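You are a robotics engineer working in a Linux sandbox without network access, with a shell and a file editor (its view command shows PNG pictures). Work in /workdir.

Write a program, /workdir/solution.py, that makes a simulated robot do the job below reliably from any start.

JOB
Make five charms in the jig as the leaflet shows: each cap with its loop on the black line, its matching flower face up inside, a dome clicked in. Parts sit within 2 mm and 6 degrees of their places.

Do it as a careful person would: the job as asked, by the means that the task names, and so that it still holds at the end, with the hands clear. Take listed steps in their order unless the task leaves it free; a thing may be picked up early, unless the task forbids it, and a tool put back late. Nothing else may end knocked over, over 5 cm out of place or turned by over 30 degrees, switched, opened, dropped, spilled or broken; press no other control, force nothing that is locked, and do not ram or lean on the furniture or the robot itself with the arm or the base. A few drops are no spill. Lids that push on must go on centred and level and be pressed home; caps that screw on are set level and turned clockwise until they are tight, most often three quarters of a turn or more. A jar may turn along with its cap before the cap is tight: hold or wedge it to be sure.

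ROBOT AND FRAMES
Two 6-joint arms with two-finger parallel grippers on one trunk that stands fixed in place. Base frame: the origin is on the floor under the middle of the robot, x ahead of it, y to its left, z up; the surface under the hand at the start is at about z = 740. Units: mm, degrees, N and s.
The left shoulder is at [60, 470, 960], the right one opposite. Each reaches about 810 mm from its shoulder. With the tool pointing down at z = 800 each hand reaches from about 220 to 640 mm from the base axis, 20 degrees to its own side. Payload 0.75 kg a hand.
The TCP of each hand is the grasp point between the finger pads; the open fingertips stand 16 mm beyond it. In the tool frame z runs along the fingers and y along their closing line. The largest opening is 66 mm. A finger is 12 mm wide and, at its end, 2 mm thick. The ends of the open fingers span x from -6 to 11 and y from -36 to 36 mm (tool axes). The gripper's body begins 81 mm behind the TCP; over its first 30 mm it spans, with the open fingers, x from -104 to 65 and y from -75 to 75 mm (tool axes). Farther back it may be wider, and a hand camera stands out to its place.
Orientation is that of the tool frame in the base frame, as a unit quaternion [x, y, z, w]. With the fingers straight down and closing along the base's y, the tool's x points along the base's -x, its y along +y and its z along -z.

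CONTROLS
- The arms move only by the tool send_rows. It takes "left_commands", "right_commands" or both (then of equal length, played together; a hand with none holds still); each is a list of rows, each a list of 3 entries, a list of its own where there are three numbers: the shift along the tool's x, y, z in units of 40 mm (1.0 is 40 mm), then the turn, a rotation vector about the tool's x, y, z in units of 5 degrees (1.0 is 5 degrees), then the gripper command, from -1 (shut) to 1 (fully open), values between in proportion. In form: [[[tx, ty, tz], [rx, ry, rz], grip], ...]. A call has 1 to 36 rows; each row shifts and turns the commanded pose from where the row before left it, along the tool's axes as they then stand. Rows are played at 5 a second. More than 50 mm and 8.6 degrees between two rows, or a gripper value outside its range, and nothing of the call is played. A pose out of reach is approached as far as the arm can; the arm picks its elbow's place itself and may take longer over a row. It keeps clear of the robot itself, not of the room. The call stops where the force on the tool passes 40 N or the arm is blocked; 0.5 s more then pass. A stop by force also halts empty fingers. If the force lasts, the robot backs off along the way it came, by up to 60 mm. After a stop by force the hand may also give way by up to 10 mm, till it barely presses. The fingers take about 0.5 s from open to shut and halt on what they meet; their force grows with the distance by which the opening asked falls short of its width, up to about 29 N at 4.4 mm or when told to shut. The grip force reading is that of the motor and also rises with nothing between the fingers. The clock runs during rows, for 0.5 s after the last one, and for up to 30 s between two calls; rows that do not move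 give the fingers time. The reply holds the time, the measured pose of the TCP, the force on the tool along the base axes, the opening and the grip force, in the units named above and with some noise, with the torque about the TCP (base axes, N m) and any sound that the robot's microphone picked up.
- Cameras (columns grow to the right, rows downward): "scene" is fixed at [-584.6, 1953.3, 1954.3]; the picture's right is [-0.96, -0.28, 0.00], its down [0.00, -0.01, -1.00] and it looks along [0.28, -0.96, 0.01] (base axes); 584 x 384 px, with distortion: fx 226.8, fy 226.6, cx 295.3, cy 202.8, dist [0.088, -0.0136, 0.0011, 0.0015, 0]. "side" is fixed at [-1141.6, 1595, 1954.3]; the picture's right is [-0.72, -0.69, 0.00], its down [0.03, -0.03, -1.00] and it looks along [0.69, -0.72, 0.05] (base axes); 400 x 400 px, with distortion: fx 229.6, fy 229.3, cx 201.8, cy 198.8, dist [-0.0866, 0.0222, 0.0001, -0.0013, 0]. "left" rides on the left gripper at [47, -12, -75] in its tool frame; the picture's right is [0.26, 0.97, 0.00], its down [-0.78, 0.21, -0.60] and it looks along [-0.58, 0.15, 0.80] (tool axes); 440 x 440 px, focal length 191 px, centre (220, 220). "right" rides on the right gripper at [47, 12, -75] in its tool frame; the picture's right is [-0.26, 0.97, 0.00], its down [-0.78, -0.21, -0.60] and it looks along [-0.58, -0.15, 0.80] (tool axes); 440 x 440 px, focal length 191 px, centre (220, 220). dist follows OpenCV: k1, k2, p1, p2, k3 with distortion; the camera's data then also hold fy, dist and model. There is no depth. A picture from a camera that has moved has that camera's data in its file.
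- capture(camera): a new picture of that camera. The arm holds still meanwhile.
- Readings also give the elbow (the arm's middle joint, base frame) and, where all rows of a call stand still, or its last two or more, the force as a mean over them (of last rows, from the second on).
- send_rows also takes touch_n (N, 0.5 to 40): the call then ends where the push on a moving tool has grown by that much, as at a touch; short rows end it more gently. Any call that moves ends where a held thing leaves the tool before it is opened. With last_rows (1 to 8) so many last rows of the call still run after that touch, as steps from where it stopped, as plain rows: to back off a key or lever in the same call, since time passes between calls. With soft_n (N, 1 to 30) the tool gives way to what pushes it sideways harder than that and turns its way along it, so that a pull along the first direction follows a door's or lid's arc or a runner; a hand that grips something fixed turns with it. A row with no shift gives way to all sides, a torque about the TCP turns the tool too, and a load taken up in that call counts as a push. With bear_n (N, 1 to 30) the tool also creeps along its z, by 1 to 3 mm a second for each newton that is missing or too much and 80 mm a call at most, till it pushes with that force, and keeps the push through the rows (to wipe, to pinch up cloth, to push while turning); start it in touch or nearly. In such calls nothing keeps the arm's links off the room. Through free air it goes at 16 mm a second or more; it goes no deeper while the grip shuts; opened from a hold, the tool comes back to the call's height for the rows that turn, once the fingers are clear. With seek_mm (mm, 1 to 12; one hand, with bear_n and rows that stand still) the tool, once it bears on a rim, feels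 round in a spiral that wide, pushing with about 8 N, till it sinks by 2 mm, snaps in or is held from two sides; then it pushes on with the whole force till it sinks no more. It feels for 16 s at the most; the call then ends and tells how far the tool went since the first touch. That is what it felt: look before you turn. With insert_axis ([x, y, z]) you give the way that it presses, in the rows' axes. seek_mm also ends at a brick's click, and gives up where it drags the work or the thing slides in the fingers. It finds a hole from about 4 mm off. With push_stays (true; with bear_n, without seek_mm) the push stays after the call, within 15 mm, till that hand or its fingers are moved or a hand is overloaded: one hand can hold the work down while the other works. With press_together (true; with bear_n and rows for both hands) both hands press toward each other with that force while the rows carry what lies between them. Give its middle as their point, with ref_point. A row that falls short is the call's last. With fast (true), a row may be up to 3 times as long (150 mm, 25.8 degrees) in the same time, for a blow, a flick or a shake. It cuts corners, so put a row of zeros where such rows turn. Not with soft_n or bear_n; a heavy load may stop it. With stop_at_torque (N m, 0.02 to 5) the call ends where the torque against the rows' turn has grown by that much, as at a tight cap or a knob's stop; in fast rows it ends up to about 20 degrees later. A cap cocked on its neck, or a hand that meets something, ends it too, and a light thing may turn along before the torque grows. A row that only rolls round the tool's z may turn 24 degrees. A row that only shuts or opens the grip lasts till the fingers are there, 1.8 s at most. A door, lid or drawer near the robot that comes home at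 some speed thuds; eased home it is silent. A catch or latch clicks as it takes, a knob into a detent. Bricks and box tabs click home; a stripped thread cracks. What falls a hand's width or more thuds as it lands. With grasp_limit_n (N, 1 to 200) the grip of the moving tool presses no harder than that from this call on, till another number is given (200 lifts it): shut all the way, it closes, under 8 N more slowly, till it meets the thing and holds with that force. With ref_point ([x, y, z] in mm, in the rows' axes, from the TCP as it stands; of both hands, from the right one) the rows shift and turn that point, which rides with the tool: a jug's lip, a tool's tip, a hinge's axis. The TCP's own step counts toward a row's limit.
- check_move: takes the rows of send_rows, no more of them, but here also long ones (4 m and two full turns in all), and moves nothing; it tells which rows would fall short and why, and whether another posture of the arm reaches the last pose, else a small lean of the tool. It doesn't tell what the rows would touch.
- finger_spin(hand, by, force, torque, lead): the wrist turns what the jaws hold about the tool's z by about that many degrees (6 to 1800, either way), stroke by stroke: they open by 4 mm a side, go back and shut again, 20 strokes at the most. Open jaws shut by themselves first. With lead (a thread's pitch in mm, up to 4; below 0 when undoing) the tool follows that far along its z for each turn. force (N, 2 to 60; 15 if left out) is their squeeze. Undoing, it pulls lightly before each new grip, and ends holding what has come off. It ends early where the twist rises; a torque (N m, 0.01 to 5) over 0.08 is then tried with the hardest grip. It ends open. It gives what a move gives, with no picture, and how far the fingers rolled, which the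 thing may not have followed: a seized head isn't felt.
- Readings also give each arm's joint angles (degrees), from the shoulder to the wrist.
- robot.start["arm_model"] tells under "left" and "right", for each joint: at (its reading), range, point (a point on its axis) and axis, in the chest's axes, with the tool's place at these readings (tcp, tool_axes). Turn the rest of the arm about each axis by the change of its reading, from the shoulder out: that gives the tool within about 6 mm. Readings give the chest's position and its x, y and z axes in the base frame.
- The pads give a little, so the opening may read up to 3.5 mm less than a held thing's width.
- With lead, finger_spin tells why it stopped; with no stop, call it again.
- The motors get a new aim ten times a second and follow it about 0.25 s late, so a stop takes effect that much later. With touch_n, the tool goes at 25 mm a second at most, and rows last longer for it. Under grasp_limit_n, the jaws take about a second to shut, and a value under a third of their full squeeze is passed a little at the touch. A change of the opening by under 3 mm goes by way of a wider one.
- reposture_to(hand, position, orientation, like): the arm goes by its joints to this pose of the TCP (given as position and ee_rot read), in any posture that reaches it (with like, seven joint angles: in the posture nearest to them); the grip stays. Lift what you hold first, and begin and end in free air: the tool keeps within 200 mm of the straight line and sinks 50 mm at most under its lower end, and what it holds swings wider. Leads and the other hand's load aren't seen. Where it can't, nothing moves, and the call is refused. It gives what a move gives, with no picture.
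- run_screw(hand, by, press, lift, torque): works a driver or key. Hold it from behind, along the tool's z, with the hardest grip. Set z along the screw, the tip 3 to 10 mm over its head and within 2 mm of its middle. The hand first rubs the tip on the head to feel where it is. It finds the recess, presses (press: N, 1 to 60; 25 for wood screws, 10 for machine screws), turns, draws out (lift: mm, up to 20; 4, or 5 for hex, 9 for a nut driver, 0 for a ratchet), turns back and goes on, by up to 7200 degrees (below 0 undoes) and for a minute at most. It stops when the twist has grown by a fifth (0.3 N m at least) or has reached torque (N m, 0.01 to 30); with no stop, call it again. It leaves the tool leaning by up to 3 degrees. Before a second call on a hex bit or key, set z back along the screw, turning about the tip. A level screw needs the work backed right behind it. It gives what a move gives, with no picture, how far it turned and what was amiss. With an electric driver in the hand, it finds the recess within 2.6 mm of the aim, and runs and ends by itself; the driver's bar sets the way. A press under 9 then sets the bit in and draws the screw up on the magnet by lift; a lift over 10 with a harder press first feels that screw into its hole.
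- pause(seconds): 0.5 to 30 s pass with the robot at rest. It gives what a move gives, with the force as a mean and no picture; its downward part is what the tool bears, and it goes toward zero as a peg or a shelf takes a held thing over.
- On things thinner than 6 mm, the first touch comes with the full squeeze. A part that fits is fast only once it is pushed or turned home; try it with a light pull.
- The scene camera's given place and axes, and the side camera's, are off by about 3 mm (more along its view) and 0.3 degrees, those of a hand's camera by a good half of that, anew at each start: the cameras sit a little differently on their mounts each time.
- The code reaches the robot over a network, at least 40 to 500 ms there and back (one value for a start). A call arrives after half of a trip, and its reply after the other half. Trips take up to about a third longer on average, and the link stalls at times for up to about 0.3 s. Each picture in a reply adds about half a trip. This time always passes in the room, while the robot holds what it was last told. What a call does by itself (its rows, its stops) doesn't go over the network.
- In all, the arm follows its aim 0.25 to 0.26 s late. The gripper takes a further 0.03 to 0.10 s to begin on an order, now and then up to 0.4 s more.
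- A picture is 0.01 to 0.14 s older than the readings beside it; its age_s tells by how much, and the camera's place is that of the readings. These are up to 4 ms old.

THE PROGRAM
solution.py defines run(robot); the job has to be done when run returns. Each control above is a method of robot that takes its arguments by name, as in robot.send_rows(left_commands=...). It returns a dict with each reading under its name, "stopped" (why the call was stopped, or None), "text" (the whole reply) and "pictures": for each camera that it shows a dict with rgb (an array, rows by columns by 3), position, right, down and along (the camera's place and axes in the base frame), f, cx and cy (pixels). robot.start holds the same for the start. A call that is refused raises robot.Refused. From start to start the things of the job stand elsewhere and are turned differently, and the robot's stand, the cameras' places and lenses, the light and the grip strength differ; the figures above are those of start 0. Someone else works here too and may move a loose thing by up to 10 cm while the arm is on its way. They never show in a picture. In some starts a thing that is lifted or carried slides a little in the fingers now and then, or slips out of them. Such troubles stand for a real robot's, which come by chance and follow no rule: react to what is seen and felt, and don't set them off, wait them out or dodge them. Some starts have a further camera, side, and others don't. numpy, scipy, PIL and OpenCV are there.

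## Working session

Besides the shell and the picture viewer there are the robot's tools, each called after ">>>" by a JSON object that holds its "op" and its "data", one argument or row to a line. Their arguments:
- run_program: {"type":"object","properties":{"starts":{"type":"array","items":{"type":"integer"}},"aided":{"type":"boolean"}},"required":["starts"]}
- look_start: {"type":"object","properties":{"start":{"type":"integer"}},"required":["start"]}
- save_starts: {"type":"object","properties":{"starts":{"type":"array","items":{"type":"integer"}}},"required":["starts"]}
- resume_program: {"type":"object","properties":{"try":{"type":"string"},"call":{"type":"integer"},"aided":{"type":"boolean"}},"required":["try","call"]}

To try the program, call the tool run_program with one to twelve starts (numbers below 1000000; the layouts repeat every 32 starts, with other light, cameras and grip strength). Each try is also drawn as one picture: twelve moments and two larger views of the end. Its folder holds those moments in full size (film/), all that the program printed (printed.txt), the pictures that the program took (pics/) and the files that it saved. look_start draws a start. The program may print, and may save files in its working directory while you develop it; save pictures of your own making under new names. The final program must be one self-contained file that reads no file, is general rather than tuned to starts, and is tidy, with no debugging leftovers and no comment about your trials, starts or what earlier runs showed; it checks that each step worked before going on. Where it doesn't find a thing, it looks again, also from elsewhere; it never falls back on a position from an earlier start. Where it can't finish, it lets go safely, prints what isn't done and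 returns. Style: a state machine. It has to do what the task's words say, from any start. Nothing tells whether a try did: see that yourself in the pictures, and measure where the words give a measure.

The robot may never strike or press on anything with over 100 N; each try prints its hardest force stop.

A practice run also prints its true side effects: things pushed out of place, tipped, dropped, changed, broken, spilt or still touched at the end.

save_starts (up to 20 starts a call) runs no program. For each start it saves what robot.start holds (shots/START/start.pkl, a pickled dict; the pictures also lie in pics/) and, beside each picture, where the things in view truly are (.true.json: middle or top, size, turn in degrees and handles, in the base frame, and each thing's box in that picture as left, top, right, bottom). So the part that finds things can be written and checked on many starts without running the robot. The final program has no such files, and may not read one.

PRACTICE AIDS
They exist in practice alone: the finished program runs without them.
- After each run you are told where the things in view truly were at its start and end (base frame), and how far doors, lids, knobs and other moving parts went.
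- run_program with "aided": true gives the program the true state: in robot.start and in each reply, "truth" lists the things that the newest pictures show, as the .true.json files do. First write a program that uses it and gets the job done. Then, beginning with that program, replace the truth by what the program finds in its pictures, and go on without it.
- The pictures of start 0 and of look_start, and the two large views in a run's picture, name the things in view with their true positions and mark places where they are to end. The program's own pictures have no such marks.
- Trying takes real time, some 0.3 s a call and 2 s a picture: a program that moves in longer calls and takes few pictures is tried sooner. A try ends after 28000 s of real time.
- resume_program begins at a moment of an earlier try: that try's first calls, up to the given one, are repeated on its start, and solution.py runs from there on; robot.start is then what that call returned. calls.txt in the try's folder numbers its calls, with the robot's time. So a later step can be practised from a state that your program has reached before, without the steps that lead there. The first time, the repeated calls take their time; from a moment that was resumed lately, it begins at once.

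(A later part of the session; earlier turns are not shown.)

View /tmp/z.png

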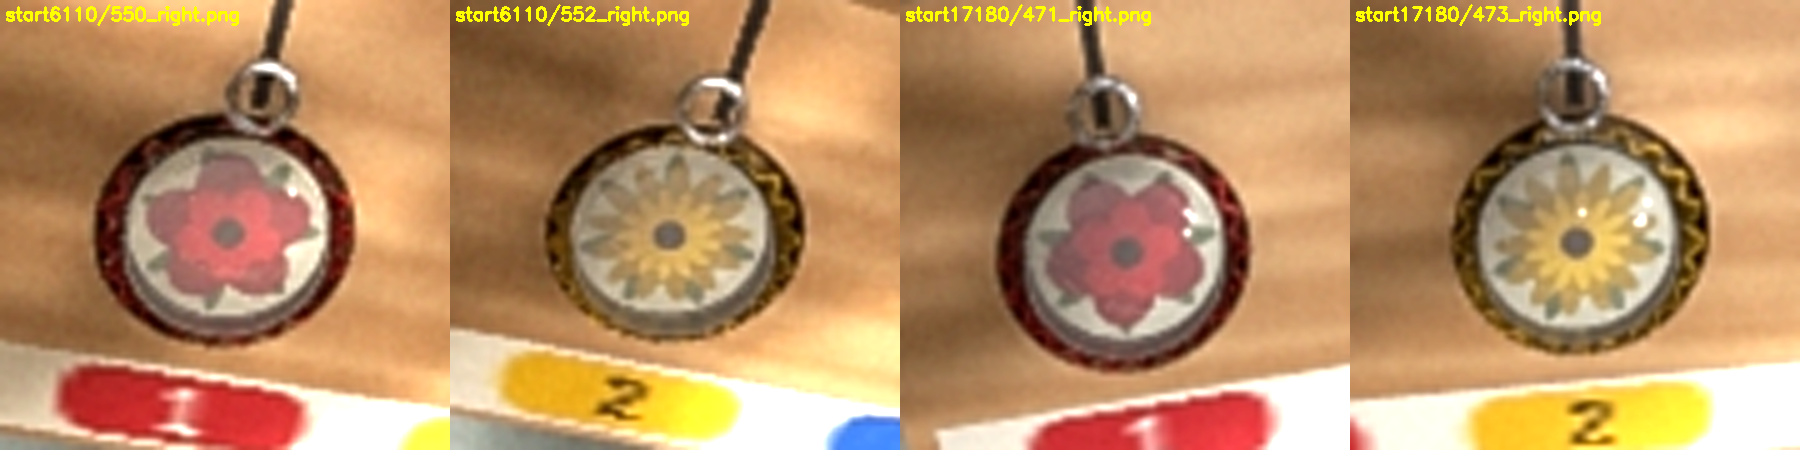

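```bash
cd /workdir; python - <<'E'
import cv2,numpy as np,glob
fs=[f for f in sorted(glob.glob('runs/027_start14966/pics/*.png')) if 108<=int(f.split('/')[-1][:3])<=215]
ims=[]
for f in fs:
    im=cv2.imread(f); im=cv2.resize(im,(330,330),interpolation=cv2.INTER_AREA)
    cv2.putText(im,f.split('/')[-1],(5,20),0,0.6,(0,255,255),2); ims.append(im)
while len(ims)%6: ims.append(np.zeros_like(ims[0]))
cv2.imwrite('/tmp/z.png',np.vstack([np.hstack(ims[i:i+6]) for i in range(0,len(ims),6)]))
E
sed -n 1480,1985p solution.py
```

```text
    def forget(self, place):
        self.sightings = [other for other in self.sightings if flat_distance(other.place, place) > 22]

    def wanted(self, part):
        """Whether this is a part for the step at hand. A cap that holds its flower is spotted as a flower."""
        kind = FLOWER if self.kind is CAP and self.charm.flower else self.kind
        return part.kind is kind and (kind is DOME or part.colour == self.pocket)

    def promise(self, part):
        """How good a choice a sighting is: clear, not yet tried in vain, and, among domes, near."""
        faint = part.kind is DOME and not part.on_post
        tried = 0.12 * sum(flat_distance(part.place, place) < (5 if faint else 20) for place in self.misses)
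        if part.kind is DOME and part.on_post:
            return min(part.merit, SURE_GLASS) - tried - flat_distance(part.place, self.seat()[:3, 3]) / 2000
        return (part.merit if faint else min(part.merit, 0.5)) - tried

    def stray(self, view, point):
        """The cap or flower for this step, if the view shows it near point, at whatever height it lies."""
        low, high = self.surfaces_at(point)
        levels = [(plane[2, 3] + 3, False) for plane in low] + [(plane[2, 3], True) for plane in high]
        parts = [part for level, on_jig in levels for part in self.note_parts(view, level, on_jig) if self.wanted(part)]
        return max((part for part in parts if self.promise(part) > 0), key=self.promise, default=None)

    def stray_dome(self, point):
        """A dome that lies near point, back on its post or on any surface; None if there seems to be none."""
        view = self.look_at(point, 55)
        for dome in filter(self.wanted, self.note_parts(view)):
            if flat_distance(dome.place, point) < 25:
                return dome
        views, (low, high) = self.look_round(point), self.surfaces_at(point)
        domes = [dome for plane in low for dome in spot_loose_domes([past_jig(view, self.jig) for view in views], plane)]
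        for plane, depth in itertools.product(high, (0.0, POCKET_DEPTH)):
            domes += [replace(dome, footing=depth) for dome in spot_loose_domes(views, above(plane, -depth))
                      if self.on_jig(dome.place) and (depth > 0) == (self.pocket_at(dome.place, 5.0) is not None)]
        taken = [(part.place, 20) for part in self.sightings]
        taken += [((self.jig @ pocket_pose(k))[:3, 3], 20 if self.charms[k].dome else 7) for k in self.filled]
        domes = [dome for dome in domes if self.promise(dome) > 0.48 and dome.place[0] < FAR_EDGE
                 and all(norm(dome.place - place) > radius for place, radius in taken)]
        dome = max(domes, default=None,
                   key=lambda dome: self.promise(dome) + (dome.place[2] - flat_distance(dome.place, point) / 2) / 400)
        if dome and self.on_jig(dome.place) and self.pocket_at(dome.place, 26.0) in self.filled:
            dome.footing = RIM - POCKET_DEPTH + 1
        return dome

    def take_up(self, part, fallen=False):
        """Makes a sighting the part at hand."""
        if part.kind is not self.kind:
            part = Part(CAP, part.colour, above(part.pose, -FLOOR), part.merit, part.footing, FLOOR + FLOWER_TOP)
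            part.footing = self.footing_of(part)
        self.part = part
        self.misses.append(part.place)
        return State.EXAMINE if fallen and part.kind is not DOME else State.APPROACH

    def see_seated(self, view, cap):
        """The cap as this view shows it, if it sits in the pocket that it was thought to be in."""
        pocket = self.pocket_at(cap.place, 20.0)
        if pocket is None:
            return None
        place = self.jig @ pocket_pose(pocket)
        seen = seated_cap(view, replace(cap, pose=place @ pose(about_z(difference(place, cap.pose)[5]))))
        if seen is None or norm(difference(place, seen)[:2]) > 2.2:
            return None
        return replace(cap, pose=seen, footing=POCKET_DEPTH, turn_known=True, tilt_known=True)

    def see_part(self, view):
        """Takes the pose of the part at hand from this view; the part or the jig may have been moved meanwhile."""
        part, on_jig, in_jig = self.part, self.on_jig(self.part.place), inverse(self.jig) @ self.part.pose
        self.see_jig(view)
        others = list(filter(self.wanted, self.note_parts(view)))
        if on_jig:
            part.pose = self.jig @ in_jig
            if part.kind is CAP and part.footing > 0 and (seated := self.see_seated(view, part)) is not None:
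                self.part = seated
                return
        else:
            view = past_jig(view, self.jig)
        if part.kind is DOME and not part.on_post:  # too faint for one view to say that it is gone; the fingers will tell
            part.pose = fit_dome(view, part.pose, SEATED).pose
            return
        seen = refit(view, part, LEVEL, 10)
        if seen is not None and looks_right(view, replace(part, pose=seen)):
            part.pose = seen
            self.triangulate(part, view)
        elif others:
            self.take_up(min(others, key=lambda other: flat_distance(other.place, part.place)))
            part = self.part
        else:
            self.forget(part.place)
            self.lost_at = part.place
            raise Setback("it isn't where it was seen")
        if part.kind is not DOME and part.footing <= 0:
            part.footing = self.footing_of(part)
        if part.on_post:
            part.pose = pose(about_z(bearing(part.pose[:3, 0])), part.place)
        if part.kind is CAP and (turned := find_loop(view, part.pose)) is not None:
            part.pose, part.turn_known = turned, True

    def may_lean(self, view):
        """Whether the part at hand needs a closer look, as it doesn't plainly sit level on a post."""
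        part = self.part
        if part.kind is DOME or part.tilt_known:
            return False
        tipped = refit(past_jig(view, self.jig), part, TIPPED, 0)
        return tipped is None or tilt_of(tipped) > 7 or abs(part.place[2] - self.post_level(part.place)) > 3.5

    def heard_click(self):
        return any("snap" in sound for sound in self.sounds)

    def holding(self):
        return self.held is not None and self.arm.opening > self.kind.width - 5

    def see_held(self, view):
        """Takes the part's pose in the fingers from this view, as it may have slid there."""
        if not self.holding():
            raise Setback("it has slipped from the fingers")
        seen = refit(view, replace(self.part, pose=view.tool @ self.held, footing=0.0), HELD, 4)
        if seen is not None:
            self.held = inverse(view.tool) @ seen

    # ------------------------------------------------------------------ planning

    def seat(self):
        """Where the part of this step belongs, as the pose of the cap's underside."""
        cap = self.charm.cap
        return self.jig @ (pocket_pose(self.pocket) if cap is None else cap)

    def routes(self):
        spots = [np.r_[spot, self.post_level(spot) - POST_LEVEL] for spot in RELAY_SPOTS]
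        spots = [spot for spot in spots if jig_distance(self.jig, spot) > 65
                 and all(flat_distance(spot, other.place) > 60 for other in self.sightings if other is not self.part)]
        return Routes(self.arms, self.part, self.seat(), spots)

    def plan_grip(self):
        part, routes = self.part, self.routes()
        others = [other.place for other in self.sightings if flat_distance(other.place, part.place) > 22]
        others += [post - (0, 0, 7) for post in self.posts if flat_distance(post, part.place) > 12]
        others = [place for place in others if flat_distance(place, part.place) < 70]
        tools, low = part.pose @ routes.grips, not self.on_jig(part.place)
        costs = crowding(tools, part.kind.width + SPARE, self.jig if low else None, others) + low * np.degrees(np.abs(tools[..., 2, 1]))
        costs = np.array([costs + 15 * low * hidden_share((tools @ CAMERA_MOUNT[side])[..., :3, 3] + (0, 0, 18), self.jig, part.place)
                          + 1.5 * (side != self.arm.side) for side in SIDES])
        for side, failed in self.failed_grips:
            costs[SIDES.index(side)] += 4 * (np.linalg.norm(tools[..., :3, :3] - failed[:3, :3], axis=(-1, -2)) < 0.4)
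        side, self.grip = routes.best_grip(costs)
        self.use(side)

    def release_pose(self, turn):
        """The tool's pose that holds the part over its seat, with the fingers just clear of the jig or the cap's rim."""
        tool = inverse(self.held)
        lift = self.kind.clearance - carry(tool, hand_points(self.kind.width + 4))[:, 2].min()
        return self.seat() @ turn @ above(tool, max(lift, 1.0))

    def reach_seat(self, grips, further_costs=0.0):
        """Hovers over the seat by the easiest of these grips and returns it, once a picture shows the seat there."""
        for _ in range(3):
            seat = self.seat()
            costs = [strain(arm, seat @ grips) + np.abs(LEANS)[:, None] / 2 + 4 * (arm is not self.arm) + further_costs
                     + np.linalg.norm((seat @ grips - self.arm.tool)[..., :3, :3], axis=(-1, -2)) for arm in self.arms.values()]
            if not np.isfinite(np.min(costs)):
                break
            side, lean, heading = cheapest(costs)
            self.use(SIDES[side])
            self.arm.grip = FULL_OPENING
            self.go(above(seat @ grips[lean, heading], 18))
            if not self.see_jig(self.arm.look()):
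                self.find_jig()
            elif norm(self.seat()[:3, 3] - seat[:3, 3]) < 10:
                return grips[lean, heading]
        raise Setback("the hand doesn't get to its pocket")

    # ------------------------------------------------------------------ states

    def wake(self):
        for side, arm in self.arms.items():
            arm.reposture(self.parking(side))
            arm.set_grip(FULL_OPENING)
            arm.look()
        return State.CALIBRATE

    def calibrate(self):
        """Each arm looks at the jig from many poses, which shows how it differs from its readings."""
        if self.jig is None:
            self.find_jig()
        side = self.arm.side if self.arm.side not in self.calibrated else next(s for s in SIDES if s not in self.calibrated)
        self.use(side)
        gains, misses = [], 0
        for along, distance, swing, lean in CALIBRATION_VIEWS:
            goal = viewpoint(side, carry(self.jig, (along, 0, 0)), distance, swing, lean)
            if not np.isfinite(strain(self.arm, goal)):
                continue
            self.go(goal)
            view = self.arm.look()
            if self.see_jig(view):
                gains.append(colour_gains(view, self.jig))
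                if len(gains) > 3:
                    self.note_parts(view)
            elif (misses := misses + 1) == 2:
                self.find_jig()
                self.use(side)
        if len(gains) < 4 or self.arm.mount is None:
            raise Setback(f"the {side} camera shows too little of the jig or of its own fingers")
        gains = [gain for gain in gains if gain is not None]
        self.arm.gains = self.arm.gains * (np.median(gains, 0) if gains else 1)
        self.calibrated.add(side)
        return State.CHOOSE if len(self.calibrated) == 2 else State.CALIBRATE

    def choose(self):
        """Goes on with the leaflet's first open step; when none is left, each charm gets a last look."""
        self.part, self.lost_at, self.failed_grips = None, None, []
        for self.pocket, self.kind in LEAFLET:
            if self.charm.lacks(self.kind) and not self.charm.abandoned:
                return State.PRESS if self.kind is DOME and self.charm.dome else State.SEARCH
        for self.pocket, charm in enumerate(self.charms):
            if not charm.reviewed and not charm.abandoned:
                charm.reviewed = True
                return State.CHECK_CAP
        return State.FINISH

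    def search(self):
        """Finds the part for this step: where it was lost, if it was; else among those seen so far; else anywhere."""
        lost_at, self.lost_at = self.lost_at, None
        if lost_at is not None and (part := self.search_round(lost_at, 0 if self.kind is DOME else 65)):
            return self.take_up(part, fallen=True)
        if lost_at is not None and self.kind is DOME:
            pocket, anew = self.pocket_at(lost_at, 26.0), all(flat_distance(lost_at, place) > 30 for place in self.lost_domes)
            self.lost_domes.append(lost_at)
            if anew and pocket is not None and self.charms[pocket].flower:
                self.charms[pocket].dome = True  # it may have fallen in there; pressing will tell
                return State.CHOOSE
        for point in [None] + sorted(SEARCH_POINTS, key=lambda point: (-point[0], MIRROR[self.arm.side] * point[1])):
            if point is not None:
                point = point + about_z(100 * self.tries) @ (45 * (self.tries > 1), 0, 0)
                view = self.look_at(point, (130, 110, 80)[self.tries % 3], (0, 0, 35, -35)[self.tries % 4])
                self.see_jig(view)
                self.note_parts(view)
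                if self.tries and self.kind is not DOME:
                    self.stray(view, point)
            if part := max(filter(self.wanted, self.sightings), key=self.promise, default=None):
                return self.take_up(part, fallen=not part.on_post)
        for place in reversed(self.lost_domes[-3:]):
            if self.kind is DOME and (part := self.search_round(place, 110)):
                return self.take_up(part)
        raise Setback("it isn't to be seen")

    def search_round(self, place, radius):
        """Looks for a fallen part at this place and on a circle round it."""
        centre = np.r_[place[:2], self.post_level(place)]
        for point in centre + np.vstack([np.zeros(3), ring(radius, 0, int(radius / 18) + bool(radius))]):
            if self.kind is DOME:
                part = self.stray_dome(point)
            else:
                view = self.look_at(point, 70)
                self.see_jig(view)
                part = self.stray(view, point)
            if part:
                return part
        return None

    def examine(self):
        """A cap or a flower that has fallen may lean on something: views from several sides tell how it lies."""
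        part, on_jig = self.part, self.on_jig(self.part.place)
        t = fit_leaning([view if on_jig else past_jig(view, self.jig) for view in self.look_round(part.place)], part)
        if t is not None:
            ground = self.jig if self.on_jig(t[:3, 3]) else np.eye(4)
            if angle_between(t[:3, 2], ground[:3, 2]) < 6:
                t = pose(ground[:3, :3] @ about_z(bearing((inverse(ground) @ t)[:3, 0])), t[:3, 3])
            part.pose = t
            part.footing = self.footing_of(part)
        part.tilt_known = True
        return State.APPROACH

    def approach(self):
        """Hovers over the part, looking and planning anew till the picture agrees with the plan."""
        planned, height = None, 40.0
        for _ in range(7):
            before = self.part.pose
            if planned is None:
                self.plan_grip()
                planned = before
            self.arm.grip = FULL_OPENING
            self.go(above(before @ self.grip, height))
            view = self.arm.look()
            self.see_part(view)
            if self.may_lean(view):
                return State.EXAMINE
            change = difference(planned, self.part.pose)
            if self.kind is CAP and not self.part.turn_known:
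                self.failed_grips.append((self.arm.side, before @ self.grip))
                planned = None
            elif norm(change[:3]) > 12 or norm(change[3:]) > 8:
                planned = None
            elif height < 25 and norm(difference(before, self.part.pose)[:3]) < 4:
                return State.GRASP
            height = 18.0 if norm(self.part.place - before[:3, 3]) < 30 else 40.0
        raise Setback("the pictures of it don't agree")

    def grasp(self):
        arm, part = self.arm, self.part
        goal, grounded = part.pose @ self.grip, part.footing > part.kind.toe - 2.5
        self.failed_grips.append((arm.side, goal))
        arm.grip, self.lost_at = part.kind.width + SPARE, part.place
        if grounded:  # the fingertips come to rest on the surface, where friction keeps them from shifting
            arm.move(above(goal, 4), step=8.0)
            arm.settle(above(goal, 4), (1.0, 2.0), tries=4)
            arm.move(above(goal, -1.5), step=3.0)
        else:
            arm.move(above(goal, 6), goal, step=8.0)
            arm.settle(goal, (1.0, 0.8))
        if flat_distance(arm.tip, tip_of(goal)) > 4.0 or arm.tip[2] - tip_of(goal)[2] > (6.0 if grounded else 2.0):
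            raise Setback("the fingers don't get round it")
        if grounded:  # beside a part that leans they can go deeper when they are nearly shut
            arm.set_grip(part.kind.width + 4)
            arm.move(above(goal, -2.5), step=3.0)
        arm.set_grip(0, grasp_limit_n=part.kind.squeeze)
        self.forget(part.place)
        if part.on_post:
            self.posts.append(part.place)
        if not -1.3 < arm.opening - part.kind.gauge < 2:
            arm.set_grip(part.kind.width + SPARE)
            raise Setback("the fingers missed it")
        self.held = inverse(arm.tool) @ part.pose
        self.held[1, 3] = 0.0
        self.failed_grips, self.misses = [], []
        self.sounds.clear()
        arm.move(above(arm.tool, 25), step=10.0)
        view = arm.look()
        self.see_held(view)
        if part.kind is CAP and (turned := find_loop(view, view.tool @ self.held, 2)) is not None:
            self.held = inverse(view.tool) @ turned
        return State.CARRY

    def carry(self):
        """Brings the part over its seat, till the picture shows both where they are expected."""
        height = 16.0
        for _ in range(5):
            turns = TURNS[:1] if self.kind is CAP else TURNS
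            tools = self.release_pose(turns)
            costs = strain(self.arm, tools) + np.linalg.norm((tools - self.arm.tool)[:, :3, :3], axis=(1, 2))
            if costs.min() > 14 and self.routes().best_relay(self.arm, self.held)[0] + 8 < costs.min():
                return State.SET_DOWN
            if not np.isfinite(costs.min()):
                raise Setback("there is no way to its place")
            self.turn, goal = turns[np.argmin(costs)], tools[np.argmin(costs)]
            self.go(above(goal, height))
            view = self.arm.look()
            self.see_held(view)
            if not self.see_jig(view):
                self.find_jig()
                height += 10 * (flat_distance(goal[:3, 3], self.release_pose(self.turn)[:3, 3]) < 7)  # the hand hides too much of it
                continue
            change = difference(goal, self.release_pose(self.turn))
            if norm(change[:3]) < 7 and norm(change[3:]) < 6:
                return State.PLACE
        raise Setback("the pictures of its place don't agree")

    def place(self):
        arm, goal, middle = self.arm, self.release_pose(self.turn), self.held[:3, 3]
        arm.move(above(goal, 4), step=8.0)
        arm.settle(above(goal, 4), (1.5, 1.8), middle, tries=3)
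        arm.move(goal, step=3.0)
        arm.settle(goal, (0.8 if self.kind is CAP else 0.6, 1.2), middle, 1.5 if self.kind is CAP else 5.0, tries=12)
        if not self.holding():
            raise Setback("it has slipped from the fingers")
        if flat_distance(carry(arm.tool, middle), carry(goal, middle)) > 1.3:
            raise Setback("the hand doesn't come to rest over its place")
        self.let_go()
        if self.kind is not DOME:
            return State.CHECK_CAP if self.kind is CAP else State.CHECK_FLOWER
        self.charm.dome, self.charm.clicked = True, self.heard_click()
        return State.CHECK_CAP if self.charm.clicked else State.PRESS

    def let_go(self):
        arm = self.arm
        self.lost_at, self.held = arm.tip, None
        arm.set_grip(self.kind.width + 8)
        arm.move(above(arm.tool, 22), step=10.0)
        arm.set_grip(FULL_OPENING)

    def set_down(self):
        """Puts the part on the table, turned so that a new grip can bring it to its seat."""
        arm, (cost, spot) = self.arm, self.routes().best_relay(self.arm, self.held)
        if not np.isfinite(cost):
            raise Setback("there is no free spot to put it down")
        goal = spot @ inverse(self.held)
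        self.go(above(goal, 12))
        arm.settle(above(goal, 12), (3.0, 2.0), tries=2)
        for height in np.arange(8.0, -18.0, -3.0):
            arm.move(above(goal, height), step=3.0)
            if arm.tip[2] - tip_of(goal)[2] > height + 3.0:
                break
        if not self.holding():
            raise Setback("it has slipped from the fingers")
        self.part = replace(self.part, pose=arm.tool @ self.held, footing=0.0, tilt_known=True, rays=[])
        self.let_go()
        return State.CHOOSE if self.charm.abandoned else State.APPROACH

    def check_cap(self):
        """Looks whether the cap sits in its pocket with its loop on the line; in doubt, from more than one side."""
        charm, caps, skews = self.charm, [], []
        for swing in (0.0, 40.0, -40.0):
            view = self.look_into_pocket(swing)
            place = self.jig @ pocket_pose(self.pocket)
            cap = self.see_seated(view, Part(CAP, self.pocket, place, 1.0, lining=FLOOR + FLOWER_TOP * charm.flower))
            if cap is not None:
                caps.append(cap)
                skews.append(difference(place, cap.pose)[5])
                if abs(np.median(skews)) < MOST_SKEW - 0.8 or len(skews) > 1 and np.abs(skews).min() > MOST_SKEW:
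                    break
        self.kind, self.lost_at, charm.cap = CAP, place[:3, 3], None
        if not caps:
            self.complain("it isn't in its pocket")
            return State.SEARCH if self.tries <= MOST_SETBACKS else State.RECOVER
        charm.skew = float(np.median(skews))
        if abs(charm.skew) > MOST_SKEW and self.tries < (MOST_SETBACKS - 2 if abs(charm.skew) > 5 else 3):
            self.complain(f"its loop is {abs(charm.skew):.0f} degrees off the line")
            return self.take_up(caps[-1])
        charm.cap = pose(None, np.r_[carry(inverse(self.jig), caps[-1].place)[:2], -POCKET_DEPTH])
        return State.CHOOSE

    def check_flower(self):
        """Looks whether the flower lies face up in its cap. One edge may still be up: the dome will flatten it."""
        view = self.look_into_pocket()
        seat = self.seat() @ pose(None, (0, 0, FLOOR + 1))
        flower = refit(view, Part(FLOWER, self.pocket, seat), ASKEW, 14)
        if flower is not None and shows_flower(view, flower, self.pocket) and flat_distance(flower[:3, 3], seat[:3, 3]) > 3.5:
            self.complain("it lies on the cap's rim")
            return State.CENTRE if self.tries <= MOST_SETBACKS else State.RECOVER
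        self.charm.flower = bool(shows_flower(view, seat, self.pocket))
        self.lost_at = seat[:3, 3]
        return State.CHOOSE if self.charm.flower else State.SEARCH

    def centre(self):
        """Shifts a flower or a dome off the cap's rim by closing the fingers round it, each time from other sides."""
        across = 20 * np.abs(np.sin(np.radians(HEADINGS - 90 * self.tries)))
        grip = self.reach_seat(grips_on(RIM + 1.0, RIM + 0.3), across)
        arm, goal = self.arm, self.seat() @ grip
        arm.grip = 52.0
        arm.move(above(goal, 8), goal, step=8.0)
        arm.settle(goal, (0.8, 0.6), spin=5.0)
        arm.set_grip(self.kind.width + 0.5, grasp_limit_n=5)
        arm.play([arm.aim] * 5)
        self.let_go()
        return State.CHECK_FLOWER if self.kind is FLOWER else State.PRESS

    def press(self):
        """Presses the dome's top with the shut fingertips till it clicks."""
        top = DOME.seat + DOME_TOP
        grip = self.reach_seat(grips_on(top + 0.3, top))
        arm, seat = self.arm, self.seat()
        goal, point = seat @ grip, carry(inverse(grip), (0, 0, top))
        arm.set_grip(7.0, grasp_limit_n=200)
        arm.move(above(goal, 8), above(goal, 3.5), step=8.0)
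        arm.settle(above(goal, 3.5), (1.0, 1.0), point, 5.0)
        for sunk in arm.pushes(point, -seat[:3, 2], (2, 4, 6, 8, 10, 12, 15, 18, 22)):
            self.charm.clicked = self.heard_click()
            if self.charm.clicked or sunk > 7.5:
                break
        arm.move(above(arm.tool, 22), step=10.0)
        arm.set_grip(FULL_OPENING)
        if self.charm.clicked:
            return State.CHECK_CAP
        if sunk > 7.5:
            self.charm.dome, self.lost_at = False, seat[:3, 3]
            raise Setback("there is none in the cap")
        self.complain("it hasn't clicked")
        return State.CENTRE if self.tries <= MOST_SETBACKS else State.RECOVER

    def recover(self):
        """Gets the hand into free air after a setback, and decides how to go on."""
        given_up = self.tries > MOST_SETBACKS
        if self.tries > MOST_SETBACKS + 3 or given_up and len(self.calibrated) < 2:
            return State.FINISH
        self.charm.abandoned |= given_up
        if self.arm is None:
            return State.WAKE
        arm = self.arm
        if self.held is not None and not self.holding():
            self.lost_at, self.held = arm.tip, None
            if self.kind is DOME and flat_distance(self.lost_at, self.seat()[:3, 3]) < 8:
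                self.charm.dome = True
        elif self.held is None and arm.opening > 10:
            arm.grip = min(arm.opening + 6, FULL_OPENING)
        arm.move(above(arm.tool, max(10.0, self.safe_level + 15 - arm.tip[2])), step=12.0)
        arm.reposture(within_reach(arm.side, above(arm.tool, 15), 570.0))
        if len(self.calibrated) < 2:
            return State.CALIBRATE
        if self.held is not None:
            return State.SET_DOWN if given_up else State.CARRY
        if given_up or not self.charm.lacks(self.kind) or self.kind is DOME and self.charm.dome:
            return State.CHOOSE
        if self.kind is not DOME and self.lost_at is not None and flat_distance(self.lost_at, self.seat()[:3, 3]) < 30:
            return State.CHECK_CAP if self.kind is CAP else State.CHECK_FLOWER
        return State.SEARCH

    def finish(self):
        """Lets go of anything still held, low down, and lifts the hand well clear of the work."""
        if self.arm is not None:
            if self.holding():
                self.arm.move(above(self.arm.tool, TABLE + 35 - self.arm.tip[2]), step=8.0)
                self.let_go()
            self.go(self.parking(self.arm.side) if self.jig is None else viewpoint(self.arm.side, self.jig[:3, 3], 190))
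        return State.DONE


def run(robot):
    Job(robot).run()
```

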